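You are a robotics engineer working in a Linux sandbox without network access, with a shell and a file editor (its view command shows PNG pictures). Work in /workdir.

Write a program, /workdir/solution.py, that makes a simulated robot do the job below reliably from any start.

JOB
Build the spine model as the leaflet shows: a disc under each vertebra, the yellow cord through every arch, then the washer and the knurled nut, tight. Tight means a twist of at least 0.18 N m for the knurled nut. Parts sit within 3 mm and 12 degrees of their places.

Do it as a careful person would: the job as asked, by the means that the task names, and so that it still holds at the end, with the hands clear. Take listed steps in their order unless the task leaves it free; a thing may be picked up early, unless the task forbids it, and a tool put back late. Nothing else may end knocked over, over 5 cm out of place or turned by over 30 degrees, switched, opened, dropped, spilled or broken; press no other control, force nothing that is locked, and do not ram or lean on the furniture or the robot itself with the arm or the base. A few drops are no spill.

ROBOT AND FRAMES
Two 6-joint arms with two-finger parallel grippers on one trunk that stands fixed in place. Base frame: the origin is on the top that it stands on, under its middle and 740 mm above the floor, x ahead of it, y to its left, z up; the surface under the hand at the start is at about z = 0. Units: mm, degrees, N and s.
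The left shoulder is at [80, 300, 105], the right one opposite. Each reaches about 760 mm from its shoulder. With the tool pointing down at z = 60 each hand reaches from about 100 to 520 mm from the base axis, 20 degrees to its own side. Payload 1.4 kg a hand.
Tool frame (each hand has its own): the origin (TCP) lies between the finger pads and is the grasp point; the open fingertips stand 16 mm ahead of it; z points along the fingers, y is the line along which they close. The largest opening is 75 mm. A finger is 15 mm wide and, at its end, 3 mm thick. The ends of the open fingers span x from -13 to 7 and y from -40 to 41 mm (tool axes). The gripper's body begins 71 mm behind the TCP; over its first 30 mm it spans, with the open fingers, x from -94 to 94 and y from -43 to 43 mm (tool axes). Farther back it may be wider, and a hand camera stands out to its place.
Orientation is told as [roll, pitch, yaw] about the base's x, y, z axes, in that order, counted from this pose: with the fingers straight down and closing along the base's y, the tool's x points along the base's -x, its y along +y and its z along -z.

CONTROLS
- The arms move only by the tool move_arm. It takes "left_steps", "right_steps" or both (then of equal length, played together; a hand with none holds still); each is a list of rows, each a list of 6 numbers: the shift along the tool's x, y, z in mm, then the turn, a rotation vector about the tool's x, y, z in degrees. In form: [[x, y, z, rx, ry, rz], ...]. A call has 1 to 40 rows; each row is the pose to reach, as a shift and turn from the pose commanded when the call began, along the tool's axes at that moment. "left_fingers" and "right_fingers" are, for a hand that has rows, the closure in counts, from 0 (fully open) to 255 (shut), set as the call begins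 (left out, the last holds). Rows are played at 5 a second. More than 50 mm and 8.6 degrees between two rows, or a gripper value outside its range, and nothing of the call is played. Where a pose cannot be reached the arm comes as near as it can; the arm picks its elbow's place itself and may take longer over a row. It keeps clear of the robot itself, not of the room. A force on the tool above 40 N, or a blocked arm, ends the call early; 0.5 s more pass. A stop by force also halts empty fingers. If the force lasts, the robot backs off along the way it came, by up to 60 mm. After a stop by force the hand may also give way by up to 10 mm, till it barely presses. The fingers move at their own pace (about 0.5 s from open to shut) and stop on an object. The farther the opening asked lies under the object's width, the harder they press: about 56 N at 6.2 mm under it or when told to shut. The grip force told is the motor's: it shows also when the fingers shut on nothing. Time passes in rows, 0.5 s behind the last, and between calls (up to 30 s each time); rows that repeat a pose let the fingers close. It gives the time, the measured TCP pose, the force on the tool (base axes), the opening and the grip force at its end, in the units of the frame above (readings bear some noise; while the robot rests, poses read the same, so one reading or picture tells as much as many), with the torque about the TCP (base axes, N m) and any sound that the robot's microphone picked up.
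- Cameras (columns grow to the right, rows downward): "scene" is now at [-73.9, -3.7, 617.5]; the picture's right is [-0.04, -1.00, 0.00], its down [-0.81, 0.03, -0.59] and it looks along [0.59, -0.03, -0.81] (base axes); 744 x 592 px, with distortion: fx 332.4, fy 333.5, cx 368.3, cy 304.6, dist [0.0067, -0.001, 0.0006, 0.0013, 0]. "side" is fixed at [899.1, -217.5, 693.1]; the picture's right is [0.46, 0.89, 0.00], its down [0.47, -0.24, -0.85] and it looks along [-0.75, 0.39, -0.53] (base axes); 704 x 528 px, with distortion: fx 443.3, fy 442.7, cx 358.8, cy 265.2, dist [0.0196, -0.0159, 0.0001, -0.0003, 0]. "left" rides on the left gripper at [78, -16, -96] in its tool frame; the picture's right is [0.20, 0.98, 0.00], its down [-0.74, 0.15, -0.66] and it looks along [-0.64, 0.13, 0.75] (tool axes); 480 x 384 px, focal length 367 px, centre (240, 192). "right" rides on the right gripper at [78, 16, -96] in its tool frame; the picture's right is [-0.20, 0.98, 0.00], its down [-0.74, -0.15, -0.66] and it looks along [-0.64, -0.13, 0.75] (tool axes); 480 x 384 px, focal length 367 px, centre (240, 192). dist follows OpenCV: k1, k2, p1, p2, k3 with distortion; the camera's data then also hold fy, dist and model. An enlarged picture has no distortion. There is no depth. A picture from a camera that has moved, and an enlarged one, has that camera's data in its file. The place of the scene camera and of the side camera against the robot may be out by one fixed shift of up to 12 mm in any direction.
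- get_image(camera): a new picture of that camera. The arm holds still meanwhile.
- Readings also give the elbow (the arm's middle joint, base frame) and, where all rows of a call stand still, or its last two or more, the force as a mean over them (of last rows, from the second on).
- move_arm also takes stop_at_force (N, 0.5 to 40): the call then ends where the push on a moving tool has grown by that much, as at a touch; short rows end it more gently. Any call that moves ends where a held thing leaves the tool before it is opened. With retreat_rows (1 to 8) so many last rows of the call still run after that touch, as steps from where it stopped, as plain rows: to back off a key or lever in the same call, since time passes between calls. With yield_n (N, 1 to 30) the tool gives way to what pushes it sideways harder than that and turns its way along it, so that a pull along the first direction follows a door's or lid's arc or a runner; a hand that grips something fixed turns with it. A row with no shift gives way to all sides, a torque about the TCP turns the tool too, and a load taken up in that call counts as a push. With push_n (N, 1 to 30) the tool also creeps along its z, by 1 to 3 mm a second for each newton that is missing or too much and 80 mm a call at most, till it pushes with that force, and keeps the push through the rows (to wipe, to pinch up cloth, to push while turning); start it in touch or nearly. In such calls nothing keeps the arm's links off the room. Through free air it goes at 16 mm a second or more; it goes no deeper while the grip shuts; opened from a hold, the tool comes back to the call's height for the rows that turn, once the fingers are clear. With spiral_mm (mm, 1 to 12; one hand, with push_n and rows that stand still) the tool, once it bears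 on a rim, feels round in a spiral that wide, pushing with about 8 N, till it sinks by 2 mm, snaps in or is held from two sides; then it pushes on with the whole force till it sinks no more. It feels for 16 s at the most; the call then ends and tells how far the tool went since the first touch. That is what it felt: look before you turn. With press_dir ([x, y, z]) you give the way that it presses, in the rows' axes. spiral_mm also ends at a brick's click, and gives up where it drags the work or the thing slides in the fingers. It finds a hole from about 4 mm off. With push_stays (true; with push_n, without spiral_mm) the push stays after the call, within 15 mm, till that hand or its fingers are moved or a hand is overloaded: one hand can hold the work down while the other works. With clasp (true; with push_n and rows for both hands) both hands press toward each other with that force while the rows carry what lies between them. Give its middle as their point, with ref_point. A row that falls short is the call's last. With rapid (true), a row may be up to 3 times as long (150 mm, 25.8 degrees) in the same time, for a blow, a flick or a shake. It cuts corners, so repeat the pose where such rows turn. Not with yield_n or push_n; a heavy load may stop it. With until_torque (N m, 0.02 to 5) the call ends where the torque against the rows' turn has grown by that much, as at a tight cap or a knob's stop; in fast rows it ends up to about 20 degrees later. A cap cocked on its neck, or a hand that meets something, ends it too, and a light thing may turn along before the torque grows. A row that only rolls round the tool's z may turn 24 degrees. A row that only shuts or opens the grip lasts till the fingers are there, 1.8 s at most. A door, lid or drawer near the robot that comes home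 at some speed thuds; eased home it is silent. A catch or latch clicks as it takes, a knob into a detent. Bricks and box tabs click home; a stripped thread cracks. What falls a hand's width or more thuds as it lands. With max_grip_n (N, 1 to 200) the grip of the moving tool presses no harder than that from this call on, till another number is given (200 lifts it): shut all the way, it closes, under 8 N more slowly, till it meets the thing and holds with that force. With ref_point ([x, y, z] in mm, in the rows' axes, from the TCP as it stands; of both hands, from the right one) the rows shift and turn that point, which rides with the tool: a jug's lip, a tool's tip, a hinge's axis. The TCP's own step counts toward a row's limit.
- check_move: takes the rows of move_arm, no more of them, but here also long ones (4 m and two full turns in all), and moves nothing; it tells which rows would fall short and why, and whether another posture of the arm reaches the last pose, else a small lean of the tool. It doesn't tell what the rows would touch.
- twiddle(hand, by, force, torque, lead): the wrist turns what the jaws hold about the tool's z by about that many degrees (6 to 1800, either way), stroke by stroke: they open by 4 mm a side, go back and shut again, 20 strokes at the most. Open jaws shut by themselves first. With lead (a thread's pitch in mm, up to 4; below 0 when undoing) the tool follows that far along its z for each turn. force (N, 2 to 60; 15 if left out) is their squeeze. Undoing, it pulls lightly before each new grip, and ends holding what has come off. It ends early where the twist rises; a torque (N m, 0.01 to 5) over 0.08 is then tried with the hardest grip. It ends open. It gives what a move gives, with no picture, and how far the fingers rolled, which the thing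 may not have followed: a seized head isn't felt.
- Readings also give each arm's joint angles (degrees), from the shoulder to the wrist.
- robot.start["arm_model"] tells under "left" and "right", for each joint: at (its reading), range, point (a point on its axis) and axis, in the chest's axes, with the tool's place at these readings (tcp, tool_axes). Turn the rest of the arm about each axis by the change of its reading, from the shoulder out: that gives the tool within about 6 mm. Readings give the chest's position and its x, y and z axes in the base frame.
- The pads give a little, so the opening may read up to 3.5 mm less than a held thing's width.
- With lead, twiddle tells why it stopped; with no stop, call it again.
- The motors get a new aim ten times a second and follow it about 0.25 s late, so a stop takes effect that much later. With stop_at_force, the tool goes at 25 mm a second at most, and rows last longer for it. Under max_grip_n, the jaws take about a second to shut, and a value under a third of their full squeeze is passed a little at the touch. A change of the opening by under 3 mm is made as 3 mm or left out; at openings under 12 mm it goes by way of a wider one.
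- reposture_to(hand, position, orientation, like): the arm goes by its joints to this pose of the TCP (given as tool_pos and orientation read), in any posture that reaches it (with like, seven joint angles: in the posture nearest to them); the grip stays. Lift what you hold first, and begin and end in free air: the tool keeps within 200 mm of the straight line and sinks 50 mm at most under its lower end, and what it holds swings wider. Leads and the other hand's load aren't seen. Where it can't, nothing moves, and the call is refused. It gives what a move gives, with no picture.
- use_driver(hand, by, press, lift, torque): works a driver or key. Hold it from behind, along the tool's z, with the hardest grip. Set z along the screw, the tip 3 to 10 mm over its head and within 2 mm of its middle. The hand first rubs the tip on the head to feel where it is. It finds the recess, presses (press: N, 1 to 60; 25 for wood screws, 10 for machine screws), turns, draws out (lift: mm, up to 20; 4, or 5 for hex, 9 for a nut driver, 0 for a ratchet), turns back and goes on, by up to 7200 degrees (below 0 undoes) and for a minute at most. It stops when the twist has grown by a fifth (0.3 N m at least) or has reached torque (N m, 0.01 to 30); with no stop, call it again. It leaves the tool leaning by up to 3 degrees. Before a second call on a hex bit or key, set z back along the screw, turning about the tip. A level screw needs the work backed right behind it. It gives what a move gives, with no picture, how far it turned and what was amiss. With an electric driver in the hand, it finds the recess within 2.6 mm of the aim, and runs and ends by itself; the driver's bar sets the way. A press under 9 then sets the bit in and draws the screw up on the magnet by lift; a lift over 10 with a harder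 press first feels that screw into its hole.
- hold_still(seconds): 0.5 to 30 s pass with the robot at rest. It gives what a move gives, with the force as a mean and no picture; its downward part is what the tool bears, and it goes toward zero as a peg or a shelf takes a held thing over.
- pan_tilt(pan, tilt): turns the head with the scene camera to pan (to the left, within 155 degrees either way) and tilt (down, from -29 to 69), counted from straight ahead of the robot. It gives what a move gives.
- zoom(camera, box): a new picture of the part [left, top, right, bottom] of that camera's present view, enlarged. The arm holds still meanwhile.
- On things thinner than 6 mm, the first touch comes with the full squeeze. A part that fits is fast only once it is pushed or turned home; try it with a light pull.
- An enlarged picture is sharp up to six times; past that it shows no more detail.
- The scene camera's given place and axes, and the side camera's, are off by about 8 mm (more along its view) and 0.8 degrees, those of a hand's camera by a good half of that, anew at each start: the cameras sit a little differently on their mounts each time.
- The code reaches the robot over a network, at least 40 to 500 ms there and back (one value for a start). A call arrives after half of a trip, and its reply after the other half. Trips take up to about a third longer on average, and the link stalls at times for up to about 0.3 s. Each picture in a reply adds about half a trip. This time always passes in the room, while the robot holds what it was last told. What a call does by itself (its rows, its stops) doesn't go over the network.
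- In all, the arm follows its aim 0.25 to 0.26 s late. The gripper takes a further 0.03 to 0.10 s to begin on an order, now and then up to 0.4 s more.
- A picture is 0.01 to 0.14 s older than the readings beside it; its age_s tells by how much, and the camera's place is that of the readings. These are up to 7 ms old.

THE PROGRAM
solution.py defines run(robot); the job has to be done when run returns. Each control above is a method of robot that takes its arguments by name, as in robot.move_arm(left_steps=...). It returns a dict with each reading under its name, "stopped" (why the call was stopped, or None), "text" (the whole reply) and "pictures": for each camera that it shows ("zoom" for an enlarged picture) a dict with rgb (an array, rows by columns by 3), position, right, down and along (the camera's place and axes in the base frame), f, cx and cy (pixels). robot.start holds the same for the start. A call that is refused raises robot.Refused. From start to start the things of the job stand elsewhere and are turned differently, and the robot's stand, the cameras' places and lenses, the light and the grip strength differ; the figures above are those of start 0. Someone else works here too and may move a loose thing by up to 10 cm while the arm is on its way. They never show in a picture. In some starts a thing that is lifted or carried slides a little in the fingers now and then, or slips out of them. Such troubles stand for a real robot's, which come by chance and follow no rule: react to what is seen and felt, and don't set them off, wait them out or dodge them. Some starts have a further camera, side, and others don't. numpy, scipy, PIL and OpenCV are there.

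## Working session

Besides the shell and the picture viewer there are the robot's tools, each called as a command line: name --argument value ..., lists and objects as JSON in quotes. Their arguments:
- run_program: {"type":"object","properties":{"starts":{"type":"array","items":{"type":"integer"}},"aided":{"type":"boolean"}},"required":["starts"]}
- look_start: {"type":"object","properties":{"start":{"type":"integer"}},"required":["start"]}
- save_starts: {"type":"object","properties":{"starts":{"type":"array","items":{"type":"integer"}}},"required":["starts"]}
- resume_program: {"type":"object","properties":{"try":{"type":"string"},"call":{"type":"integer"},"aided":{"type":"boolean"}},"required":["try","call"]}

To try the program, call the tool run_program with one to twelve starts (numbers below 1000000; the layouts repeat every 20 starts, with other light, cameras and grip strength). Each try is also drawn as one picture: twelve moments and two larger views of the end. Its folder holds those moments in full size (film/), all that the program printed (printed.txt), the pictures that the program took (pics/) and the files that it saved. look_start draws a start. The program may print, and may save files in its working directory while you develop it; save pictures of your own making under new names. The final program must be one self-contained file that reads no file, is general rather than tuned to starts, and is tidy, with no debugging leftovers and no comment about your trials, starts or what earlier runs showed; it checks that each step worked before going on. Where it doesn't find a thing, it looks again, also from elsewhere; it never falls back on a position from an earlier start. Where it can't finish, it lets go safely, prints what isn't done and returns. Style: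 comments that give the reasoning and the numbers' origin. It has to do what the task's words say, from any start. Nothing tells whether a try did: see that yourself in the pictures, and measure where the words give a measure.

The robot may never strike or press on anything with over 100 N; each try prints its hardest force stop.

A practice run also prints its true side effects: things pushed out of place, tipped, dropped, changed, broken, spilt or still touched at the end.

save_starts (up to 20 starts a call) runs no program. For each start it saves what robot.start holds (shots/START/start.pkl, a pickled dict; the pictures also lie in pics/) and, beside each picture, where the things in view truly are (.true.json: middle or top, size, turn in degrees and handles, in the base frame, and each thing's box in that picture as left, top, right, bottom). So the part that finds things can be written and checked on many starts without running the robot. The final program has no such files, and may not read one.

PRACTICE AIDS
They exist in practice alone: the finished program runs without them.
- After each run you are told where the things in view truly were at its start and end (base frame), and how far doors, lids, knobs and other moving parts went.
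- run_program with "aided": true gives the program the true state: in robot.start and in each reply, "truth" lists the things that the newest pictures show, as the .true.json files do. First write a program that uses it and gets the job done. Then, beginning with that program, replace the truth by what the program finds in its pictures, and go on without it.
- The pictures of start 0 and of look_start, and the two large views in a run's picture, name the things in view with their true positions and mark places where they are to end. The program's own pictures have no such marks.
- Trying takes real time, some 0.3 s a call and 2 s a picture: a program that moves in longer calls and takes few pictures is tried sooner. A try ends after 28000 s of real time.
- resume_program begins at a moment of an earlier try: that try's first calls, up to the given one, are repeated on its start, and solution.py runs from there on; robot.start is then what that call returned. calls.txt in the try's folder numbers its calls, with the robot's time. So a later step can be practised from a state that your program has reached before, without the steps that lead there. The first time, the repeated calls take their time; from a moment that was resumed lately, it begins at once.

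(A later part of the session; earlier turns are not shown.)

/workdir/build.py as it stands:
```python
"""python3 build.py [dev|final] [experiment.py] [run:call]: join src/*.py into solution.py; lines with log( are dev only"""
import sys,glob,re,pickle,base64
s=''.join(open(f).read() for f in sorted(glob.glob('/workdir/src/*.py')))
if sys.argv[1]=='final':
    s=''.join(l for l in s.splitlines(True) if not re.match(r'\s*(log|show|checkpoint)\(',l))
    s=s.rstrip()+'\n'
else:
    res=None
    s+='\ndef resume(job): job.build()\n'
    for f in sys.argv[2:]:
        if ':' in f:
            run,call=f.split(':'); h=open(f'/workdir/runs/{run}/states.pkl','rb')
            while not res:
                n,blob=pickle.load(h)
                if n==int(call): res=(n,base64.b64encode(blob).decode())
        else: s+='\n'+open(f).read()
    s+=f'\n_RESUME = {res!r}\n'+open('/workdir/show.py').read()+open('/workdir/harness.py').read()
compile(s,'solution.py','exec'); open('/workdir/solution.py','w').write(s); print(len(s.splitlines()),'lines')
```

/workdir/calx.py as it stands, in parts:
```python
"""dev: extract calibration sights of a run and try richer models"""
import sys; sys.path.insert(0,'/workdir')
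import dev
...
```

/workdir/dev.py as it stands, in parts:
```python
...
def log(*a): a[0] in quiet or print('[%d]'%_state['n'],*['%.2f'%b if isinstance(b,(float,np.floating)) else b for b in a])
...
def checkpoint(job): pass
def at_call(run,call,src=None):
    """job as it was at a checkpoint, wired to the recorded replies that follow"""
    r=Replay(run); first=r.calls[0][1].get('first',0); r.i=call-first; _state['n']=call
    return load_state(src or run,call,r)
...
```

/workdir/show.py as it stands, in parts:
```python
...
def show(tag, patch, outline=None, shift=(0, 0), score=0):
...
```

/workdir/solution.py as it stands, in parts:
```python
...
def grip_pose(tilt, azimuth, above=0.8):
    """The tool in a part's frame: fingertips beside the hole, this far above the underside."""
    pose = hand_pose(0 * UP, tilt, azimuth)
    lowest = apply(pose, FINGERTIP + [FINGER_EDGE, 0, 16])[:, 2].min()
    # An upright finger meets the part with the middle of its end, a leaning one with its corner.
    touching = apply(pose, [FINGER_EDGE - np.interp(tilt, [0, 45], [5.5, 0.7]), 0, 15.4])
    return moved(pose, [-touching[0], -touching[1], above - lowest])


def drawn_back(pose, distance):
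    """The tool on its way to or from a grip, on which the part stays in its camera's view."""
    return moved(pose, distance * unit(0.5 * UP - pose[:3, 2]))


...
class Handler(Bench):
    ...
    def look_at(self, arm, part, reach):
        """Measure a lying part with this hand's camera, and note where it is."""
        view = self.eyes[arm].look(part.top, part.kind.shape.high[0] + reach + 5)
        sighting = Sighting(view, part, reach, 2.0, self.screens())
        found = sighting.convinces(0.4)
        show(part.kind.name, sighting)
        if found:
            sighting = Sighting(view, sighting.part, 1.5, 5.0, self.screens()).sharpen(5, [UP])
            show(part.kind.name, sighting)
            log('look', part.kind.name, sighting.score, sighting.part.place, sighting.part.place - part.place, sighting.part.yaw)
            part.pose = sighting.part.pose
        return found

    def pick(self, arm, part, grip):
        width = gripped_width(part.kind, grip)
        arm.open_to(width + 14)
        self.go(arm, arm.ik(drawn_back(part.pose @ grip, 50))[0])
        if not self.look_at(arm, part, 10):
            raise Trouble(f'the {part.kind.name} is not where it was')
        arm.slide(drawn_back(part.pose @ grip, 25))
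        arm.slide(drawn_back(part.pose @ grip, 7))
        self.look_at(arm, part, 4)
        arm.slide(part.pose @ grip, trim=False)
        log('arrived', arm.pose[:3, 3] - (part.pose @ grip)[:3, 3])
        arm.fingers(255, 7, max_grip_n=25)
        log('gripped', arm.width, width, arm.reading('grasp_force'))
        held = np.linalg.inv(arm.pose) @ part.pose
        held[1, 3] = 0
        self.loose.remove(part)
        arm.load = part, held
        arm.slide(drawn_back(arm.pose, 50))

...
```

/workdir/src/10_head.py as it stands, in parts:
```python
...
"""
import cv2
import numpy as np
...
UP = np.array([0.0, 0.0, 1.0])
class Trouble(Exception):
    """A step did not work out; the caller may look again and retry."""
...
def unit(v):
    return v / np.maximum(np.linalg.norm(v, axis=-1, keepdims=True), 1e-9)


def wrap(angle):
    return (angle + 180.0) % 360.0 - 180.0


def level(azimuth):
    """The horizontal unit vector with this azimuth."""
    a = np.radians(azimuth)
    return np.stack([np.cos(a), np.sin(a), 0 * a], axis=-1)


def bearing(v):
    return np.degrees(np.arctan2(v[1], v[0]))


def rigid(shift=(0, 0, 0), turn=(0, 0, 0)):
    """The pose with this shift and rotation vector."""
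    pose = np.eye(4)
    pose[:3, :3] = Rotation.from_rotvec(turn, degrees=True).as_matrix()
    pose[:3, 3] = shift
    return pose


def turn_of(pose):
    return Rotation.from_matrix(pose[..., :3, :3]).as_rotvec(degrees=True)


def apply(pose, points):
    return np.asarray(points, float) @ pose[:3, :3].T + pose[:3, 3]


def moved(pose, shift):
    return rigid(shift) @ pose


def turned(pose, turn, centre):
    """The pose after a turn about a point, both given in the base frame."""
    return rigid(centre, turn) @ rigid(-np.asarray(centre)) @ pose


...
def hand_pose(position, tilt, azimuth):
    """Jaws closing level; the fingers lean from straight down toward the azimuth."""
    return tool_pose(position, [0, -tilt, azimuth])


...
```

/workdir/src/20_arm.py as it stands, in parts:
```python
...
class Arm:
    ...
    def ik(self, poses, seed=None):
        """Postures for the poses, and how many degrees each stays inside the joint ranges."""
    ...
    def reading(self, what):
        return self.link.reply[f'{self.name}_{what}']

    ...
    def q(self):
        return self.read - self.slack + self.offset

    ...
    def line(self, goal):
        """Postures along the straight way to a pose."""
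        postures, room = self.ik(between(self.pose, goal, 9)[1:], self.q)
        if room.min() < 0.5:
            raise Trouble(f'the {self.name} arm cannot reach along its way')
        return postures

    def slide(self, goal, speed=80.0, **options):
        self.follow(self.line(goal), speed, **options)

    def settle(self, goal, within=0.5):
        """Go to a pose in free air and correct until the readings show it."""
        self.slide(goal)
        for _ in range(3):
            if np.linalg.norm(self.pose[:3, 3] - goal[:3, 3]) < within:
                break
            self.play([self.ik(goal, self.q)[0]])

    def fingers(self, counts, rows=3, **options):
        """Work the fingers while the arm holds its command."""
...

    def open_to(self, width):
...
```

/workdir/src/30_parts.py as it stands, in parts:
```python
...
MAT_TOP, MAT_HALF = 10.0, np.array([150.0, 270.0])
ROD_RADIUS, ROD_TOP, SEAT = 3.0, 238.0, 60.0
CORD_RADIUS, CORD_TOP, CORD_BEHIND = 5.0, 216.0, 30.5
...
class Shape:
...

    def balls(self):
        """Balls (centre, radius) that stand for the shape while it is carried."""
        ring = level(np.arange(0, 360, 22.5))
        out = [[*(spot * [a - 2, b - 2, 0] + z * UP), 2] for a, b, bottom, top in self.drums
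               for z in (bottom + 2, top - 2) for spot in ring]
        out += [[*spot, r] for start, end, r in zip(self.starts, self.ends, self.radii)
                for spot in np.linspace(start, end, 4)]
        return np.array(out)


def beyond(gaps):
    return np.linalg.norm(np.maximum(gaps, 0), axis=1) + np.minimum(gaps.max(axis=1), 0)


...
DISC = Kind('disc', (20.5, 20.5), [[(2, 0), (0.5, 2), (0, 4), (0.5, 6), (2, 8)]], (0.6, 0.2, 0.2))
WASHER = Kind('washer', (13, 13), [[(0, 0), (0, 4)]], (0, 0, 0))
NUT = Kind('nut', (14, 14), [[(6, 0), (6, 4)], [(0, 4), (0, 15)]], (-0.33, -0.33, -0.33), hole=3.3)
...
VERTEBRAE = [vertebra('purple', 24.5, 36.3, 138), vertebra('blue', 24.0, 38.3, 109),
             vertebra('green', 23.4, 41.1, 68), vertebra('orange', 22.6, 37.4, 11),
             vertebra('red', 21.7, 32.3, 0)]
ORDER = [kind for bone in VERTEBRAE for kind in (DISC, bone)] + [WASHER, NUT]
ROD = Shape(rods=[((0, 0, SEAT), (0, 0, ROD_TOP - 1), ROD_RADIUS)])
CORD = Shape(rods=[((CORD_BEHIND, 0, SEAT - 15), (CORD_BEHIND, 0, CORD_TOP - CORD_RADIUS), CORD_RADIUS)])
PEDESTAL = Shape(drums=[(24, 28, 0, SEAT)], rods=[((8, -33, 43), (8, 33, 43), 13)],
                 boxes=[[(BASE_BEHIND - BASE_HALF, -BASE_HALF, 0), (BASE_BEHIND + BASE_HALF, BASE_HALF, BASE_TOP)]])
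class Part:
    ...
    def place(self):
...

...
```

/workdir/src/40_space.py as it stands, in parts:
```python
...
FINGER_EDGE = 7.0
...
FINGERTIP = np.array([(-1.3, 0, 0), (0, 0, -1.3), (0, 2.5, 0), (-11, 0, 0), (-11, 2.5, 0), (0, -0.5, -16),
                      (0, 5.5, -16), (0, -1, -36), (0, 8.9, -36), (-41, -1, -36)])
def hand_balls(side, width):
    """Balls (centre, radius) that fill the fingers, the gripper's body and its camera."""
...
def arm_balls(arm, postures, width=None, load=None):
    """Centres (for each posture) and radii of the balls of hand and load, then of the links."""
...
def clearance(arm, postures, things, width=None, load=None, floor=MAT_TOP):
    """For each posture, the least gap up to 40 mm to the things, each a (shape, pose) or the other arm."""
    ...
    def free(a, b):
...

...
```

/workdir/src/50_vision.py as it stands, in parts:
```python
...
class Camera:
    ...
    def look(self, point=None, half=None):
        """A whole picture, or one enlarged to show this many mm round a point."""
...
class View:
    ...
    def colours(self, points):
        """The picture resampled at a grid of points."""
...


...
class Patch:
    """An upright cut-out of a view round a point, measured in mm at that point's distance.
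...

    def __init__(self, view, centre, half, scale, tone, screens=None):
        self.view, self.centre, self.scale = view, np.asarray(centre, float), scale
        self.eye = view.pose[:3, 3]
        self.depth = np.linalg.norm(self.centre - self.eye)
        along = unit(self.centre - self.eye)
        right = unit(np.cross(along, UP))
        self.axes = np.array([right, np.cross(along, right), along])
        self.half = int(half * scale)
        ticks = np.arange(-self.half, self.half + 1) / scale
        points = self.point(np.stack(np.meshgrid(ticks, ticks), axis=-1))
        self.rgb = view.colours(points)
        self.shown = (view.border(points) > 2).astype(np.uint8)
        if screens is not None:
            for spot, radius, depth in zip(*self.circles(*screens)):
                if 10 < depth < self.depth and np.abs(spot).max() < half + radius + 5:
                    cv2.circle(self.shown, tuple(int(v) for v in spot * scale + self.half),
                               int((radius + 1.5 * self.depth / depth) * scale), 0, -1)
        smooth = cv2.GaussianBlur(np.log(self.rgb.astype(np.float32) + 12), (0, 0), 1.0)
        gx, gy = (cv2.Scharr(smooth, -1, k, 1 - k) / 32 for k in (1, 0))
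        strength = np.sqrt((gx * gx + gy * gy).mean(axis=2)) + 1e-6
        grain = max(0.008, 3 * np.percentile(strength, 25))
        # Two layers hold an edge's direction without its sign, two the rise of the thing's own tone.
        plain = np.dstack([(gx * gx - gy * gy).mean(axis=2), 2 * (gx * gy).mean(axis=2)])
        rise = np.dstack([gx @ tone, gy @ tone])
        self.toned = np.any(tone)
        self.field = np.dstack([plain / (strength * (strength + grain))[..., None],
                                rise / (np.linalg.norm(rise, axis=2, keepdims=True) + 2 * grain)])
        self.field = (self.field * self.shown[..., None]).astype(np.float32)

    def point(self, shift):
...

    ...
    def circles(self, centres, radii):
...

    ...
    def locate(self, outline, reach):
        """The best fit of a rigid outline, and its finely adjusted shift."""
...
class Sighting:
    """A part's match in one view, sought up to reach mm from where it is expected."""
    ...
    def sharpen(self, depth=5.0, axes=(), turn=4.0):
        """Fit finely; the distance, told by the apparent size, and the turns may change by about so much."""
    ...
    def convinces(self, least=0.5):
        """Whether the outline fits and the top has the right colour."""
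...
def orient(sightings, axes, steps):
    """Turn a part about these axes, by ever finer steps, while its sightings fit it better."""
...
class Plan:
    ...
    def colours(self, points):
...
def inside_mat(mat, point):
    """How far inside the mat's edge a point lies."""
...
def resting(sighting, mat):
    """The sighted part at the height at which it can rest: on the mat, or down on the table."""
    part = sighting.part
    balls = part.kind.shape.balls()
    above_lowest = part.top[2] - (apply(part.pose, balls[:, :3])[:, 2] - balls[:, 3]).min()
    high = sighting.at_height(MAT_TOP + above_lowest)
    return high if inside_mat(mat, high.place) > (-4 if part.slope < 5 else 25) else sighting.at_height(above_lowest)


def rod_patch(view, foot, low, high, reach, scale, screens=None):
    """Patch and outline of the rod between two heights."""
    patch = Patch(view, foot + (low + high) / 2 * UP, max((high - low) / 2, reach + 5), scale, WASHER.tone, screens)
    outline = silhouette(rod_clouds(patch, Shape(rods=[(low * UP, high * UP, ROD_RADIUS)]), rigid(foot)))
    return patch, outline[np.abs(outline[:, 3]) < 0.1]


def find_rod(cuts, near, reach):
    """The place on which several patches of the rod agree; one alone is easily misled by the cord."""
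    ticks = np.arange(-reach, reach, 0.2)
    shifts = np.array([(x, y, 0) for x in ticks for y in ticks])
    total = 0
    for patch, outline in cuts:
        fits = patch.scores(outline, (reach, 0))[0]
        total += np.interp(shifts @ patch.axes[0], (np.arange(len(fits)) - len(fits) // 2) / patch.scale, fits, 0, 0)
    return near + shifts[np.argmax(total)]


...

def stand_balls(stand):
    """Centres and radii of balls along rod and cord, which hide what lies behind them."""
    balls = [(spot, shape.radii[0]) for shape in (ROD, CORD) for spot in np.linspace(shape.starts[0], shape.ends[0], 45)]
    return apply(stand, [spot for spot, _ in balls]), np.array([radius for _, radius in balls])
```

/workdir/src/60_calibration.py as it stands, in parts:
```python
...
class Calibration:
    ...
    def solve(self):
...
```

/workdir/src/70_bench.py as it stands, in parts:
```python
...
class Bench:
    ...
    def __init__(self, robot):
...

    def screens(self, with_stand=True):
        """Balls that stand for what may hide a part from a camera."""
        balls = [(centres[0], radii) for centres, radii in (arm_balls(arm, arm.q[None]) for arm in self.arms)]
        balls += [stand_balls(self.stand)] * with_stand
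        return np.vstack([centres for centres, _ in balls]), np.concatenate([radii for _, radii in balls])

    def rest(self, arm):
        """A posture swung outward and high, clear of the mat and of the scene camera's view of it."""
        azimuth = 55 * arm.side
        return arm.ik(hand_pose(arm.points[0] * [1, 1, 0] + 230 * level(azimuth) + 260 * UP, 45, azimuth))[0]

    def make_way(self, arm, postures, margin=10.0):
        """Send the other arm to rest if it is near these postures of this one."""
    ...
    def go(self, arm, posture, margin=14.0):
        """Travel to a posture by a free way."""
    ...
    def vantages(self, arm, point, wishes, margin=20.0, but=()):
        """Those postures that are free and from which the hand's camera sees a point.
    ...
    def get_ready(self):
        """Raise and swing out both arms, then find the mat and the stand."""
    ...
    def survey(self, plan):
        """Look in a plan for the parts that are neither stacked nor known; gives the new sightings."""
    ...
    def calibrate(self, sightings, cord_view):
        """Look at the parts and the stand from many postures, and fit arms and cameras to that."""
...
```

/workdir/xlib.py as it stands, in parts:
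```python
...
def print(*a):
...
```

```bash
cd /workdir
python3 - <<'E'
s=open('src/30_parts.py').read()
s=s.replace("ROD_RADIUS, ROD_TOP, SEAT = 3.0, 238.0, 60.0","ROD_RADIUS, ROD_TOP, SEAT = 3.0, 238.0, 62.0\nTHREAD_RADIUS, THREAD_START, PITCH = 2.7, 220.0, 1.0")
a=s.index('        """Balls (centre, radius) that stand for the shape while'); b=s.index('def beyond')
s=s[:a]+'''        """Balls (centre, radius) that stand for the shape where it is carried or hides something."""
        ring = level(np.arange(0, 360, 22.5))
        out = [[*spot, r] for start, end, r in zip(self.starts, self.ends, self.radii)
               for spot in np.linspace(start, end, int(np.linalg.norm(end - start) / (1.5 * r)) + 2)]
        for a, b, bottom, top in self.drums:
            r = min(a, (top - bottom) / 2)
            out += [[*(spot * [a - 2, b - 2, 0] + z * UP), 2] for z in (bottom + 2, top - 2) for spot in ring]
            out += [[*(spot * [a - r, b - r, 0] + (top - r) * UP), r] for spot in ring[::2]]
        return np.array(out)


'''+s[b:]
open('src/30_parts.py','w').write(s)

s=open('src/50_vision.py').read()
s=s[:s.index('\n\ndef stand_balls')]
s=s.replace("def __init__(self, view, centre, half, scale, tone, screens=None):","def __init__(self, view, centre, half, scale, tone, screens=None, smear=0.0):")
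s=s.replace("        self.rgb = view.colours(points)\n","        self.rgb = cv2.blur(view.colours(points), (1, 2 * int(smear * scale) + 1))\n")
s=s.replace('''            for spot, radius, depth in zip(*self.circles(*screens)):
                if 10 < depth < self.depth and np.abs(spot).max() < half + radius + 5:
                    cv2.circle(self.shown, tuple(int(v) for v in spot * scale + self.half),
                               int((radius + 1.5 * self.depth / depth) * scale), 0, -1)
''','''            spots, radii, depths = self.circles(screens[0], screens[1] + 1.5)
            hides = (depths > 10) & (depths < self.depth) & (np.abs(spots).max(axis=1) < half + radii)
            for spot, radius in zip(spots[hides] * scale + self.half, radii[hides] * scale):
                cv2.circle(self.shown, (int(spot[0]), int(spot[1])), int(radius), 0, -1)
''')
a=s.index('    """Patch and outline of the rod'); b=s.index('def find_rod')
s=s[:a]+'''    """Patch and outline of the rod between two heights; smearing it lengthwise smooths the thread."""
    patch = Patch(view, foot + (low + high) / 2 * UP, max((high - low) / 2 + 1, reach + 6), scale, WASHER.tone, screens, 1.0)
    heights = np.arange(low, high)
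    spots, radii, _ = patch.circles(foot + np.outer(heights, UP), np.where(heights > THREAD_START, THREAD_RADIUS, ROD_RADIUS))
    return patch, np.array([[x + side * r, y, side, 0, 1, 0] for (x, y), r in zip(spots, radii) for side in (-1, 1)])


'''+s[b:]
open('src/50_vision.py','w').write(s)

s=open('src/70_bench.py').read()
a=s.index('    def screens('); b=s.index('    def rest(')
s=s[:a]+'''    def screens(self, but=()):
        """Centres and radii of balls that stand for what may hide something from a camera."""
        balls = [(centres[0], radii) for centres, radii in (arm_balls(arm, arm.q[None]) for arm in self.arms)]
        things = [(shape, self.stand) for shape in (ROD, CORD, PEDESTAL) if shape not in but]
        things += [(part.kind.shape, part.pose) for part in self.loose + self.stack if part not in but]
        balls += [(apply(pose, shape.balls[:, :3]), shape.balls[:, 3]) for shape, pose in things]
        return np.vstack([centres for centres, _ in balls]), np.concatenate([radii for _, radii in balls])

'''+s[b:]
open('src/70_bench.py','w').write(s)
import re
for f in ('30_parts','40_space','50_vision'):
    s=open(f'src/{f}.py').read(); s=s.replace('shape.balls()','shape.balls').replace("    def balls(self):","    @cached_property\n    def balls(self):"); open(f'src/{f}.py','w').write(s)
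s=open('src/10_head.py').read().replace('import cv2','from functools import cached_property\n\nimport cv2'); open('src/10_head.py','w').write(s)
E
cat > src/80_hands.py <<'E'


# ------------------------------------------------------- picking parts up

# The arms reach the rod's top only with the fingers leaning by 40 degrees or more, and
# past 48 the hand's camera comes too near the mat while they pick.
THREADING_TILTS = (45, 41)
SQUEEZE = 25.0          # firm enough for parts of a few dozen grams
LEEWAY = 14.0           # the fingers open this much wider than the part
STAND_OFF = 50.0        # from here the hand still passes over a lying vertebra


def grip_pose(tilt, azimuth, above=0.5):
    """The tool in a part's frame: fingertips beside the hole, this far above the underside."""
    pose = hand_pose(0 * UP, tilt, azimuth)
    lowest = apply(pose, FINGERTIP + [FINGER_EDGE, 0, 16])[:, 2].min()
    # An upright finger meets the part with the middle of its end, a leaning one with its corner.
    touching = apply(pose, [FINGER_EDGE - np.interp(tilt, [0, 45], [5.5, 0.7]), 0, 15.4])
    return moved(pose, [-touching[0], -touching[1], above - lowest])


def gripped_width(kind, grip):
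    return 2 * np.linalg.norm(kind.half_axes * grip[:2, 1])


def askew(grip):
    """By how many degrees the jaws are turned from a vertebra's widest span."""
    return abs(wrap(2 * bearing(grip[:3, 1]) - 180)) / 2


def grips_for(kind, tilts):
    """Grips that suit a part. A vertebra's body is oval, and its processes leave little room."""
    if kind not in VERTEBRAE:
        return [grip_pose(tilt, azimuth, 2.0 if kind is NUT else 0.3) for tilt in tilts for azimuth in range(0, 360, 10)]
    grips = []
    for tilt in tilts:
        for azimuth in np.add.outer([0, 180], np.arange(-30, 31, 5)).flat:
            for above in (0.5, 5, 9):
                grip = grip_pose(tilt, azimuth, above)
                balls = np.vstack([hand_balls(1, gripped_width(kind, grip) + more) for more in (4, LEEWAY)])
                if (kind.shape.distance(apply(grip, balls[:, :3])) - balls[:, 3]).min() > 1.9:
                    grips.append(grip)
                    break
    return grips


def drawn_back(pose, distance):
    """The tool on its way to or from a grip, on which the part stays in its camera's view."""
    return moved(pose, distance * unit(0.5 * UP - pose[:3, 2]))


class Handler(Bench):
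    """Picks up and puts down loose parts."""

    def rate_grips(self, arm, part, pose, grips):
        """How well each grip can be made on the part in this pose, up to 10; below zero it cannot."""
        rating = np.full(len(grips), -1.0)
        if not grips:
            return rating
        backs = (0, 20, STAND_OFF)
        postures, room = arm.ik(np.array([drawn_back(pose @ grip, back) for grip in grips for back in backs]))
        room = room.reshape(-1, len(backs)).min(axis=1) - 3
        postures = postures[np.repeat(room > 0, len(backs))]
        if len(postures):
            width = 2 * part.kind.radius + LEEWAY
            gaps = clearance(arm, postures, self.things(arm, [part, self.other(arm)]), width, floor=-99) - 4
            # Only the slim fingertips may brush the mat or the table.
            centres, radii = arm_balls(arm, postures, width)
            ground = MAT_TOP * (inside_mat(self.mat, centres) > -radii) + np.where(radii > 5, 6, -2.5)
            gaps[(centres[..., 2] - radii < ground).any(axis=1)] = -1
            rating[room > 0] = np.minimum(np.minimum(gaps.reshape(-1, len(backs)).min(axis=1), room[room > 0]), 10)
        return rating

    def look_at(self, arm, part, reach):
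        """Measure a lying part with this hand's camera, and note where it is."""
        view = self.eyes[arm].look(part.top, part.kind.shape.high[1] + reach + 8)
        sighting = Sighting(view, part, reach, 1.5, self.screens([part]))
        if part.kind in VERTEBRAE:
            orient([sighting], [UP], (6, 3))
        show(part.kind.name, sighting)
        if not sighting.convinces(0.45):
            raise Trouble(f'the {part.kind.name} is not where it was')
        sighting = Sighting(view, sighting.part, 1.5, 4.0, self.screens([part]))
        sighting.sharpen(5, np.eye(3) if part.slope > 5 else [UP])
        show(part.kind.name, sighting)
        log('look', part.kind.name, sighting.score, sighting.part.place, sighting.part.place - part.place, wrap(sighting.part.yaw - part.yaw), sighting.part.slope)
        part.pose = sighting.part.pose

    def pick(self, arm, part, grip):
        width = gripped_width(part.kind, grip)
        self.go(arm, arm.ik(drawn_back(part.pose @ grip, STAND_OFF))[0])
        arm.open_to(width + LEEWAY)
        self.look_at(arm, part, 12)
        goal = part.pose @ grip
        arm.slide(drawn_back(goal, 30))
        arm.slide(drawn_back(goal, 14))
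        arm.settle(drawn_back(goal, 6), 0.8)
        arm.slide(goal, trim=False)
        log('arrived', arm.pose[:3, 3] - goal[:3, 3])
        arm.fingers(255, 7, max_grip_n=SQUEEZE)
        log('gripped', arm.width, width, arm.reading('grasp_force'), arm.pose[:3, 3] - goal[:3, 3])
        # The pads and a disc's rubber give by up to 4 mm.
        if not -6 < arm.width - width < 3:
            arm.open_to(width + LEEWAY)
            arm.slide(drawn_back(goal, STAND_OFF))
            raise Trouble(f'the fingers did not close on the {part.kind.name}')
        held = np.linalg.inv(arm.pose) @ part.pose
        held[1, 3] = 0                  # the jaws centre it
        self.loose.remove(part)
        arm.load = part, held
        arm.slide(drawn_back(arm.pose, STAND_OFF))

    def let_go(self, arm):
        """Open the fingers and draw them back; gives the part."""
        part, held = arm.load
        part.pose, arm.load = arm.pose @ held, None
        arm.open_to(gripped_width(part.kind, np.linalg.inv(held)) + LEEWAY - 3)
        arm.slide(drawn_back(arm.pose, STAND_OFF))
        return part

    def put_down(self, arm, pose):
        goal = pose @ np.linalg.inv(arm.load[1])
        self.go(arm, arm.ik(drawn_back(goal, STAND_OFF))[0])
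        arm.slide(moved(goal, 32 * UP))
        arm.slide(moved(goal, 7 * UP))
        arm.slide(moved(goal, -2 * UP), 30, trim=False)
        self.loose.append(self.let_go(arm))
        self.loose[-1].pose = rigid([*self.loose[-1].place[:2], pose[2, 3]], self.loose[-1].yaw * UP)

    def free_poses(self, arm, part, yaws):
        """Poses on the mat where the part can lie clear of all else, the nearest first.

        The yaws are counted from the direction in which the arm reaches out to the place.
        """
        spots = apply(self.mat, [(x, y, 0) for x in range(-120, 121, 30) for y in range(-240, 241, 30)])
        spots = sorted([np.r_[part.place[:2], MAT_TOP], *spots], key=lambda spot: np.linalg.norm(spot - part.place))
        balls, things = part.kind.shape.balls, self.things(arm, [part, self.other(arm)])
        for spot in spots:
            for yaw in yaws:
                pose = rigid(spot, (bearing(spot - arm.points[0]) + yaw) * UP)
                centres = apply(pose, balls[:, :3])
                if inside_mat(self.mat, spot) > 28 and all(
                        (shape.distance(apply(np.linalg.inv(at), centres)) - balls[:, 3]).min() > 10 for shape, at in things):
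                    yield pose
E
cat > src/90_job.py <<'E'


# ----------------------------------------------------------------- the job

HOVER = 30.0            # a carried part arrives this far above the rod


class Builder(Handler):
    """Stacks the parts on the rod."""

    @property
    def seat(self):
        """The height above the mat at which the next part comes to rest."""
        return SEAT + sum(part.kind.height for part in self.stack)

    def on_rod(self, height):
        return self.stand @ rigid(height * UP)

    def lowest(self, arm, kind, grip):
        """How far down the rod this grip can take a part, and the joints' least room on the way."""
        heights = np.r_[ROD_TOP + HOVER, np.arange(ROD_TOP, self.seat, -6), self.seat]
        postures, room = arm.ik(np.array([self.on_rod(height) @ grip for height in heights]))
        things = self.things(arm, [self.other(arm), *self.stack])
        gaps = clearance(arm, postures, things, gripped_width(kind, grip))
        count = np.argmax(np.r_[(room < 4) | (gaps < 3), True])
        return (heights[count - 1], room[:count].min()) if count else (np.inf, -1)

    def threading_grips(self, arm, kind):
        """The grips with which this arm can thread a part, in the stand's frame, the best first."""
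        grips = [grip for grip in grips_for(kind, THREADING_TILTS) if kind is NUT or kind is WASHER or askew(grip) < 45]
        room = arm.ik(np.array([self.on_rod(ROD_TOP) @ grip for grip in grips]))[1]
        rated = []
        for grip in np.array(grips)[room > 8]:
            height, room = self.lowest(arm, kind, grip)
            # The rod meets the palm 110 mm above the fingertips; the first parts slide the rest.
            if height <= max(self.seat, ROD_TOP - 80):
                rated.append((min(room, 20) - height / 2 - 0.4 * askew(grip) * (kind in VERTEBRAE), grip))
        return [grip for _, grip in sorted(rated, key=lambda pair: -pair[0])]

    def fetch(self, kind):
        """Pick up a part of this kind ready for threading, or else lay it where that can be done."""
        parts = [part for part in self.loose if part.kind is kind]
        if not parts:
            raise Trouble(f'no {kind.name} is to be seen')
        wanted = {arm: self.threading_grips(arm, kind) for arm in self.arms}
        if kind not in VERTEBRAE:
            # A round part may be taken from any side.
            wanted = {arm: grips_for(kind, THREADING_TILTS) if grips else [] for arm, grips in wanted.items()}
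        options = [(rating - 0.15 * k * (kind in VERTEBRAE) + 5 * grips[k][2, 2] + 3.5
                    - 0.01 * abs(wrap(bearing((part.pose @ grips[k])[:3, 2]) - bearing(part.place - arm.points[0]))),
                    arm, part, grips[k])
                   for arm, grips in wanted.items() for part in parts
                   for k, rating in enumerate(self.rate_grips(arm, part, part.pose, grips)) if rating > 1]
        if options:
            rating, arm, part, grip = max(options, key=lambda option: option[0])
            log('fetch', kind.name, arm.name, rating, part.place, 'az', bearing(grip[:3, 2]), 'above', grip[2, 3])
            self.pick(arm, part, grip)
        else:
            self.stage(parts, wanted)

    def stage(self, parts, wanted):
        """Move one of the parts to a place and turn in which one of the wanted grips is free."""
        grips = grips_for(parts[0].kind, (0, 15, 30, 45))
        options = [(self.rate_grips(arm, part, part.pose, grips), arm, part) for arm in self.arms for part in parts]
        for here, arm, part in sorted(options, key=lambda option: -option[0].max()):
            usable = [grip for grip, rating in zip(grips, here) if rating > max(0, here.max() - 6)]
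            for taker in (arm, self.other(arm)) if usable else ():
                best = wanted[taker][:4] if part.kind in VERTEBRAE else wanted[taker][::2]
                swings = (0, 25, -25, 50, -50) if part.kind in VERTEBRAE else (0, 60, -60, 120, -120, 180)
                for pose in self.free_poses(taker, part, [swing - bearing(grip[:3, 2]) for swing in swings for grip in best[:1]]):
                    if self.rate_grips(taker, part, pose, best).max() < 8:
                        continue
                    there = self.rate_grips(arm, part, pose, usable)
                    if there.max() > 3:
                        merit = np.minimum(there, self.rate_grips(arm, part, part.pose, usable)) - 99 * (there <= 3)
                        grip = usable[np.argmax(merit - [0.2 * askew(g) * (part.kind in VERTEBRAE) for g in usable])]
                        log('stage', part.kind.name, arm.name, part.place, part.yaw, '->', pose[:3, 3], bearing(pose[:3, 0]), 'grip', grip[:3, 2], askew(grip))
                        self.pick(arm, part, grip)
                        return self.put_down(arm, pose)
        raise Trouble(f'no hand can get at the {parts[0].kind.name}')

    def watch(self, arm, grip):
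        """Bring the other hand's camera to where it sees the rod's top across this hand."""
        other = self.other(arm)
        azimuth = bearing((self.stand @ grip)[:3, 2])
        wishes = [(distance, 45 + dip, azimuth + arm.side * apart, dip) for apart in (90, 100, 80, 112, 68, 125)
                  for distance in (275, 255, 235) for dip in (0, 8, 15)]
        postures = self.vantages(other, self.on_rod(ROD_TOP)[:3, 3], wishes, 14)
        if not len(postures):
            raise Trouble('the free hand finds no view of the rod')
        self.go(other, postures[0])

    def sight_hole(self, arm, reach):
        """Note how the part sits in the fingers, and give how far its hole stands beside the rod.

        Each camera sees part and rod in one picture, so errors of its own place cancel.
        """
        kind = arm.load[0].kind
        part = Part(kind, arm.pose @ arm.load[1])
        views = [self.eyes[eye].look(part.place - 5 * UP, kind.shape.high[1] + 20) for eye in (arm, self.other(arm))]
        screens = self.screens([ROD, *self.stack])
        sightings = [Sighting(view, part, reach, 2.0, screens) for view in views]
        if min(sighting.score for sighting in sightings) < 0.55:
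            orient(sightings, np.eye(3)[:2 + (kind in VERTEBRAE)], (8, 4, 2))
        show('own', sightings[0]), show('other', sightings[1])
        if min(sighting.score for sighting in sightings) < 0.3:
            raise Trouble(f'the {kind.name} does not sit right in the fingers')
        seen, normals, gaps = [], [], []
        for view, sighting in zip(views, sightings):
            fine = Sighting(view, sighting.part, 1, 4.0, screens).sharpen(2, np.eye(3)[:2 + (kind in VERTEBRAE)], 3)
            seen.append(fine.part)
            patch, outline = rod_patch(view, self.stand[:3, 3], max(ROD_TOP - 45, self.seat + 3), ROD_TOP - 2, 4, 5.0, screens)
            score, shift = patch.locate(outline, (4, 0))
            show(kind.name, fine), show('rod', patch, outline, shift, score)
            if score < 0.3:
                raise Trouble('the rod is not where it was')
            normals.append(unit(np.cross(patch.point(shift) - patch.eye, UP))[:2])
            gaps.append(normals[-1] @ (seen[-1].place - patch.eye)[:2])
            log('seen', view.camera.name, sighting.score, seen[-1].place - part.place, turn_of(seen[-1].pose @ np.linalg.inv(part.pose)), 'rod', score, shift[0])
        halfway = turn_of(seen[1].pose @ np.linalg.inv(seen[0].pose)) / 2
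        arm.load = arm.load[0], np.linalg.inv(arm.pose) @ turned(seen[0].pose, halfway, seen[0].place)
        return np.r_[np.linalg.solve(normals, gaps), 0]

    def line_up(self, arm):
        """Bring the held part just over the rod; gives the tool's pose that sets it on the tip."""
        kind, held = arm.load[0].kind, arm.load[1]
        if kind not in VERTEBRAE:
            # A round part's own x axis is free, so it is renamed to suit the best grip.
            swing = bearing(np.linalg.inv(held)[:3, 2]) - bearing(self.threading_grips(arm, kind)[0][:3, 2])
            arm.load = arm.load[0], held @ rigid(turn=swing * UP)
        grip = np.linalg.inv(arm.load[1])
        self.go(arm, arm.ik(self.on_rod(ROD_TOP + HOVER) @ grip)[0])
        self.watch(arm, grip)
        arm.slide(self.on_rod(ROD_TOP + 16) @ grip)
        for count, gap in enumerate((9, 5, 4, 3.5, 3, 3, 3)):
            beside = self.sight_hole(arm, 10)
            now = arm.pose @ arm.load[1]
            turn = turn_of(self.stand @ np.linalg.inv(now)) * [1, 1, kind in VERTEBRAE]
            # The holes leave 0.75 mm and 3 degrees of play, and the rod's end is chamfered.
            goal = turned(arm.pose, turn * (np.linalg.norm(turn) > (2 if count else 1)), now[:3, 3])
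            goal = moved(goal, (MAT_TOP + ROD_TOP - now[2, 3]) * UP - beside)
            log('beside', beside, turn, now[2, 3] - MAT_TOP - ROD_TOP)
            if count and np.linalg.norm(beside) < 0.4 + 0.1 * count and np.linalg.norm(turn) < 3:
                return goal
            arm.slide(moved(goal, gap * UP))
        raise Trouble(f'the {kind.name} does not come over the rod')

    def thread(self, arm):
        """Lower the held part down the rod and let go of it."""
        kind = arm.load[0].kind
        on_tip = self.line_up(arm)
        checkpoint(self)
        end = self.lowest(arm, kind, np.linalg.inv(arm.load[1]))[0]
        # The rod enters first, then the cord; each is checked before the part goes further.
        for height in sorted({max(end, h) for h in (ROD_TOP - 14, CORD_TOP - 25, end)}, reverse=True):
            goal = moved(on_tip, (height - ROD_TOP - 2 * (height == self.seat)) * UP)
            self.make_way(arm, arm.line(goal), 3)
            arm.slide(goal, 25 if height > CORD_TOP - 30 else 60, trim=False)
            log('lower', height, arm.pose[:3, 3] - goal[:3, 3], arm.reading('force'))
            if arm.pose[2, 3] - goal[2, 3] > 8:
                arm.slide(moved(on_tip, HOVER * UP), trim=False)
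                raise Trouble(f'the {kind.name} catches on its way down')
        part = self.let_go(arm)
        part.pose = self.on_rod(self.seat)
        self.stack.append(part)
        self.inspect(arm, part)

    def inspect(self, arm, part):
        azimuth = bearing(arm.pose[:3, 2])
        wishes = [(distance, tilt, azimuth - arm.side * swing, 5) for swing in (15, 30, 0, 45)
                  for distance in (210, 240) for tilt in (42, 32, 22)]
        self.go(arm, self.vantages(arm, part.top, wishes, 12, [self.other(arm)])[0])
        view = self.eyes[arm].look(part.top, 55)
        sighting = Sighting(view, part, 6, 3.0, self.screens(self.stack + [PEDESTAL])).sharpen(1, np.eye(3))
        show('seated', sighting)
        log('seated', part.kind.name, sighting.score, sighting.part.place - part.place, turn_of(sighting.part.pose @ np.linalg.inv(part.pose)))

    def build(self):
        while len(self.stack) < len(ORDER) - 1:
            checkpoint(self)
            holder = next((arm for arm in self.arms if arm.load), None)
            if holder:
                self.thread(holder)
            else:
                self.fetch(ORDER[len(self.stack)])
        checkpoint(self)


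def run(robot):
    builder = Builder(robot)
    plan, view = builder.get_ready()
    builder.calibrate(builder.survey(plan), view)
    builder.build()
E
cat > /tmp/t5.py <<'E'
import sys,time; sys.path.insert(0,'/workdir')
from dev import *
b=at_call('012_start3',63); b.__class__=Builder
for kind in (DISC,VERTEBRAE[0]):
  for arm in b.arms:
    t=time.time(); G=b.threading_grips(arm,kind); print(kind.name,arm.name,[(int(round(bearing(g[:3,2]))),round(g[2,3]),*np.round(b.lowest(arm,kind,g))) for g in G[:8]].__repr__().replace('np.float64',''),time.time()-t)
b.pick=lambda *a: None; b.put_down=lambda *a: None
for kind in [DISC]+VERTEBRAE+[WASHER,NUT]:
    t=time.time()
    try: b.fetch(kind)
    except Trouble as e: print(e)
    print(time.time()-t)
E
python3 /tmp/t5.py
```

```text
disc left [(-40, 17, (136.0), (22.0)), (-30, 17, (136.0), (17.0)), (-40, 17, (142.0), (16.0)), (-20, 17, (136.0), (9.0)), (-30, 17, (142.0), (11.0))] 0.12446188926696777
disc right [(30, 17, (136.0), (24.0)), (40, 17, (136.0), (26.0)), (20, 17, (136.0), (20.0)), (40, 17, (142.0), (20.0)), (30, 17, (142.0), (18.0)), (10, 17, (136.0), (13.0)), (20, 17, (142.0), (13.0)), (10, 17, (142.0), (7.0))] 0.21978425979614258
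purple vertebra left [(-25, 17, (136.0), (13.0)), (-20, 17, (136.0), (9.0)), (-15, 17, (136.0), (4.0)), (-25, 17, (142.0), (8.0))] 0.15935206413269043
purple vertebra right [(20, 17, (136.0), (20.0)), (15, 17, (136.0), (17.0)), (25, 17, (136.0), (22.0)), (10, 17, (136.0), (13.0)), (5, 17, (136.0), (9.0)), (25, 17, (142.0), (16.0)), (20, 17, (142.0), (13.0)), (15, 17, (142.0), (11.0))] 0.2879362106323242
[63] fetch disc left 9.94 [ 232.87 -241.1    10.02] az -70.00 above 16.56
0.7528641223907471
[63] fetch purple vertebra left 4.60 [ 401.17 -191.99    9.96] az -25.00 above 16.76
0.3348109722137451
[63] fetch blue vertebra right 9.54 [317.2  137.67   9.99] az 20.00 above 16.76
0.3372337818145752
[63] fetch green vertebra right 9.52 [ 233.12 -145.02   10.41] az 15.00 above 16.76
0.3362457752227783
[63] stage orange vertebra left [180.8  205.87  10.34] -1.50 -> [186.94 177.07  10.  ] 25.94 grip [ 0.  0. -1.] 0.00
0.6408932209014893
[63] fetch red vertebra right 9.23 [ 338.87 -108.56    9.89] az 5.00 above 16.76
0.30462193489074707
[63] fetch washer left 9.96 [408.2  101.06   9.64] az -30.00 above 16.56
0.5863075256347656
[63] fetch nut right 9.78 [429.02 -37.36   9.68] az 30.00 above 18.26
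0.5599133968353271
```

```bash
cd /workdir && python3 - <<'E'
s=open('src/90_job.py').read()
s=s.replace("+ 5 * grips[k][2, 2] + 3.5\n","+ 5 * grips[k][2, 2] - np.linalg.norm(part.place - arm.points[0]) / 100\n")
open('src/90_job.py','w').write(s)
E
echo 'def resume(b): b.__class__=Builder; b.build()' > x5.py; python3 build.py dev x5.py 012_start3:63
```

```text
1689 lines
```

resume_program --try "012_start3" --call 63

```text
start 3: the program ran to its end; ended at 334 s after 131 calls; force stops 0; side effects: none; picture: runs/015_start3/film.png
truly, at the start (base frame, mm): spine stand middle [294.0, 6.0, 129.0], turned -82.0 degrees; spinal disc middle [267.0, 107.0, 14.0], turned 101.0 degrees; purple vertebra middle [431.0, -187.0, 22.0], turned -72.0 degrees; spinal disc middle [311.0, 236.0, 14.0], turned -82.0 degrees; blue vertebra middle [351.0, 136.0, 22.0], turned -92.0 degrees; spinal disc middle [434.0, 169.0, 14.0], turned 12.0 degrees; green vertebra middle [263.0, -139.0, 22.0], turned -77.0 degrees; spinal disc middle [235.0, -239.0, 14.0], turned -82.0 degrees; orange vertebra middle [215.0, 206.0, 22.0], turned -90.0 degrees; spinal disc middle [324.0, -224.0, 14.0], turned -82.0 degrees; red vertebra middle [370.0, -109.0, 22.0], turned -88.0 degrees; thick washer middle [415.0, 99.0, 12.0], turned -82.0 degrees; knurled nut middle [435.0, -40.0, 18.0], turned -82.0 degrees; muscle stimulator middle [330.0, -374.0, 59.0], turned 6.0 degrees; blue shorts middle [455.0, 449.0, 33.0], its own corners (two of the hem, then the upper outer ends) [[507.0, 446.0, 1.0], [487.0, 564.0, 1.0], [378.0, 565.0, 5.0], [369.0, 414.0, 3.0]], the middle of its top edge [429.0, 525.0, 1.0], 19% lying open; green lead middle [468.0, -447.0,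 13.0]
truly, at the end (base frame, mm): spine stand middle [294.0, 6.0, 129.0], turned -82.0 degrees; spinal disc middle [281.0, 4.0, 107.0], turned 124.0 degrees; purple vertebra middle [309.0, 5.0, 91.0], turned -88.0 degrees; spinal disc middle [282.0, 5.0, 76.0], turned -86.0 degrees; blue vertebra middle [309.0, 8.0, 122.0], turned -82.0 degrees; spinal disc middle [396.0, 232.0, 14.0], turned 12.0 degrees; green vertebra middle [263.0, -139.0, 22.0], turned -77.0 degrees; spinal disc middle [235.0, -239.0, 14.0], turned -82.0 degrees; orange vertebra middle [215.0, 206.0, 22.0], turned -90.0 degrees; spinal disc middle [324.0, -224.0, 14.0], turned -82.0 degrees; red vertebra middle [370.0, -109.0, 22.0], turned -88.0 degrees; thick washer middle [415.0, 99.0, 12.0], turned -82.0 degrees; knurled nut middle [435.0, -40.0, 18.0], turned -82.0 degrees; spine model board middle [312.0, 9.0, 5.0], turned -82.0 degrees; spine model leaflet middle [587.0, 21.0, 133.0], turned -84.0 degrees; blue shorts middle [455.0, 449.0, 33.0], its own corners (two of the hem, then the upper outer ends) [[507.0, 446.0, 1.0], [487.0, 564.0, 1.0], [378.0, 565.0, 5.0], [369.0, 414.0, 3.0]], the middle of its top edge [429.0, 525.0, 1.0], 19% lying open
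CRASH
```

```bash
cd /workdir; ./o | grep -v checkpoint | head -150
```

```text
[63 0s] fetch disc left 3.65 [302.27 237.35   9.98] az -40.00 above 16.56
[66 126s] look disc 0.72 [300.79 236.81  11.52] [-1.49 -0.54  1.54] 1.49 0.00
[73 134s] arrived [-0.69  0.53 -0.36]
[74 137s] gripped 39.90 41.00 25.00 [ 0.03 -0.5  -0.34]
[80 151s] seen left 0.60 [ 0.92 -2.23  6.56] [-0.38  3.59 -0.03] rod 0.58 -0.16
[80 151s] seen right 0.52 [ 6.45 -2.75 -2.86] [-0.42  3.23 -0.03] rod 0.59 2.92
[80 151s] beside [ 1.84 -2.55  0.  ] [-0.24 -3.77 -0.  ] 20.00
[83 154s] seen left 0.58 [-0.77 -0.46 -0.3 ] [0.16 1.36 0.  ] rod 0.57 0.38
[83 154s] seen right 0.49 [ 3.78 -3.39 -8.15] [ 0.84 -2.13  0.01] rod 0.61 2.89
[83 154s] beside [ 0.88 -1.12  0.  ] [-0.27  0.38 -0.  ] 9.37
[86 156s] seen left 0.41 [ 0.09  0.06 -0.74] [-0.12  3.8   0.07] rod 0.61 -0.14
[86 156s] seen right 0.60 [ 4.06 -3.58 -7.68] [ 0.15 -1.79 -0.03] rod 0.58 2.84
[86 156s] beside [ 0.01 -1.36  0.  ] [ 0.76 -0.08 -0.  ] 7.73
[89 158s] seen left 0.46 [ 1.52  1.62 -6.1 ] [-0.37 -2.81  0.02] rod 0.64 -0.73
[89 158s] seen right 0.69 [ 3.48 -3.71 -6.74] [ 0.16 -2.74 -0.01] rod 0.60 2.78
[89 158s] beside [0.35 0.95 0.  ] [ 0.58  2.74 -0.  ] -2.48
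[92 160s] seen left 0.47 [ 0.09 -0.57 -0.09] [-0.46 -0.12 -0.  ] rod 0.76 -0.46
[92 160s] seen right 0.67 [ 2.64 -4.42 -0.98] [ 0.08 -0.16 -0.01] rod 0.71 2.80
[92 160s] beside [-0.4   1.31  0.  ] [-0.14 -0.16 -0.  ] 1.91
[95 162s] seen left 0.44 [ 0.3  -0.04 -0.34] [-0.15  0.03  0.  ] rod 0.75 -0.54
[95 162s] seen right 0.65 [ 2.58 -3.86 -1.19] [0.34 0.04 0.  ] rod 0.71 2.80
[95 162s] beside [-0.01  0.67  0.  ] [-0.57 -0.38 -0.  ] 2.19
[96 165s] lower 224.00 [ 0.02  0.62 -2.08] [1.5, -1.4, 1.3]
[97 168s] lower 191.00 [-0.66  0.31 -0.82] [0.6, -1.8, 1.3]
[98 170s] lower 130.00 [-0.48 -0.1  -0.47] [0.5, -1.9, 0.8]
[102 175s] seated disc 0.44 [-2.87  1.34  2.91] [-0.67  0.17 -0.09]
[102 175s] fetch purple vertebra left -4.92 [ 401.17 -191.99    9.96] az -25.00 above 16.76
[106 187s] look purple vertebra 0.65 [ 403.6  -193.43   11.92] [ 2.43 -1.43  1.96] 1.33 0.00
[113 196s] arrived [-0.53 -1.24  6.95]
[114 198s] gripped 46.10 47.03 25.90 [ 0.35 -2.39  7.13]
[120 211s] seen left 0.75 [-2.    0.82  0.29] [ 0.02  0.87 -0.07] rod 0.45 -1.15
[120 211s] seen right 0.56 [-2.67 -2.82 -0.35] [0.08 1.05 0.78] rod 0.82 0.76
[120 211s] beside [-3.19  1.34  0.  ] [-0.42 -1.39  0.21] 15.69
[123 213s] seen left 0.74 [ 0.12  0.15 -0.18] [ 0.06 -0.11 -0.36] rod 0.51 -0.36
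[123 213s] seen right 0.60 [ 0.26 -2.74 -0.97] [0.22 0.1  0.1 ] rod 0.83 0.78
[123 213s] beside [0.96 1.03 0.  ] [-0.22  0.05  0.02] 8.53
[126 215s] seen left 0.74 [-0.17 -0.29 -0.29] [-0.12 -0.21 -0.29] rod 0.61 -0.09
[126 215s] seen right 0.65 [-0.22 -3.12 -0.74] [-0.12  0.02  0.28] rod 0.81 0.78
[126 215s] beside [-0.19 -0.85  0.  ] [-0.13  0.17 -0.01] 3.66
[129 218s] seen left 0.74 [0.24 0.12 0.22] [ 0.07 -0.   -0.21] rod 0.56 -0.82
[129 218s] seen right 0.64 [-0.45 -2.99 -0.54] [0.32 0.3  0.35] rod 0.82 0.78
[129 218s] beside [-0.55 -0.35  0.  ] [-0.15  0.19 -0.05] 4.96
[130 221s] lower 224.00 [-0.16 -0.25 -0.13] [0.2, -1.6, 0.7]
[131 224s] lower 191.00 [ 0.64 -0.43  0.49] [0.0, -1.5, 0.2]
[132 226s] lower 130.00 [ 0.52 -0.48  0.5 ] [0.2, -2.4, 0.3]
[136 231s] seated purple vertebra 0.53 [-1.13  0.16  2.5 ] [ 0.24  0.25 -4.36]
[136 231s] fetch disc left 2.98 [260.04 107.95  10.16] az -40.00 above 16.56
[139 235s] look disc 0.71 [258.88 107.45  12.95] [-1.16 -0.5   2.8 ] -0.32 0.00
[146 244s] arrived [ 0.26 -0.37  0.55]
[147 247s] gripped 37.10 41.00 24.30 [ 1.39  0.44 -0.03]
[153 257s] seen left 0.42 [ 3.76 -2.57 -1.14] [-0.03  0.83  0.  ] rod 0.55 -0.08
[153 257s] seen right 0.81 [ 7.25 -7.42 -2.39] [ 0.28  0.24 -0.  ] rod 0.56 1.94
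[153 257s] beside [ 8.15 -5.86  0.  ] [-0.35 -0.84 -0.  ] 13.04
[156 259s] seen left 0.49 [ 0.77 -0.65  0.04] [-0.18  0.19  0.  ] rod 0.72 -0.25
[156 259s] seen right 0.77 [ 3.34 -5.48 -1.09] [0.17 0.21 0.  ] rod 0.65 1.92
[156 259s] beside [-0.27 -0.1   0.  ] [-0.38 -1.02 -0.  ] 8.67
[157 263s] lower 224.00 [-0.22 -0.19  0.82] [-0.1, -2.4, 2.0]
[158 265s] lower 191.00 [ 0.07 -0.22  1.  ] [0.2, -0.8, 1.5]
[159 268s] lower 130.00 [ 0.31 -0.83  2.51] [-1.0, -1.8, 0.2]
[163 273s] seated disc 0.68 [-2.5   0.28  2.71] [ 0.02 -0.2  -1.07]
[163 273s] fetch blue vertebra right 0.93 [317.2  137.67   9.99] az 20.00 above 16.76
[167 285s] look blue vertebra 0.68 [320.77 138.44  13.77] [3.57 0.77 3.78] 0.81 0.00
[171 290s] arrived [-0.71  0.9   0.94]
[172 293s] gripped 45.80 46.81 21.70 [0.49 1.42 0.62]
[178 307s] seen right 0.75 [-2.04 -1.1   0.44] [-0.04  1.48  1.44] rod 0.60 2.53
[178 307s] seen left 0.59 [-4.64  3.97 -1.01] [1.73 2.51 1.68] rod 0.84 -0.98
[178 307s] beside [-6.52 -1.53  0.  ] [-1.5  -2.06 -1.88] 20.56
[181 311s] seen right 0.77 [0.11 0.03 0.17] [-0.9  -0.5  -0.37] rod 0.68 1.66
[181 311s] seen left 0.55 [-1.7   3.51 -0.79] [-0.94 -0.89 -0.39] rod 0.89 -0.95
[181 311s] beside [ 1.01 -1.17  0.  ] [0.45 0.6  0.46] 10.53
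[184 314s] seen right 0.73 [-0.9  -0.08  0.02] [0.38 0.11 0.04] rod 0.81 1.74
[184 314s] seen left 0.52 [-1.95  3.15 -2.85] [ 2.52  2.47 -1.99] rod 0.86 -0.95
[184 314s] beside [-0.26 -0.26  0.  ] [-0.54 -0.76  1.47] 4.98
[185 318s] lower 224.00 [-0.63  0.39 -1.12] [0.3, 1.3, 1.1]
[186 320s] lower 191.00 [-0.25  0.04  0.09] [0.0, 1.4, 0.3]
[187 322s] lower 136.00 [0.03 0.45 1.61] [0.6, 2.4, 0.1]
[191 328s] seated blue vertebra 0.75 [ 0.02 -0.48  2.06] [0.27 0.47 0.83]
[191 328s] fetch disc left 2.35 [426.77 171.47   9.07] az 0.00 above 16.56
[194 333s] Traceback (most recent call last):
  File "solution.py", line 1686, in run
  File "solution.py", line 1624, in resume
  File "solution.py", line 1612, in build
  File "solution.py", line 1484, in fetch
  File "solution.py", line 1376, in pick
  File "solution.py", line 1365, in look_at
<run_path>.Trouble: the disc is not where it was

[194 333s] cpu 16.01
```

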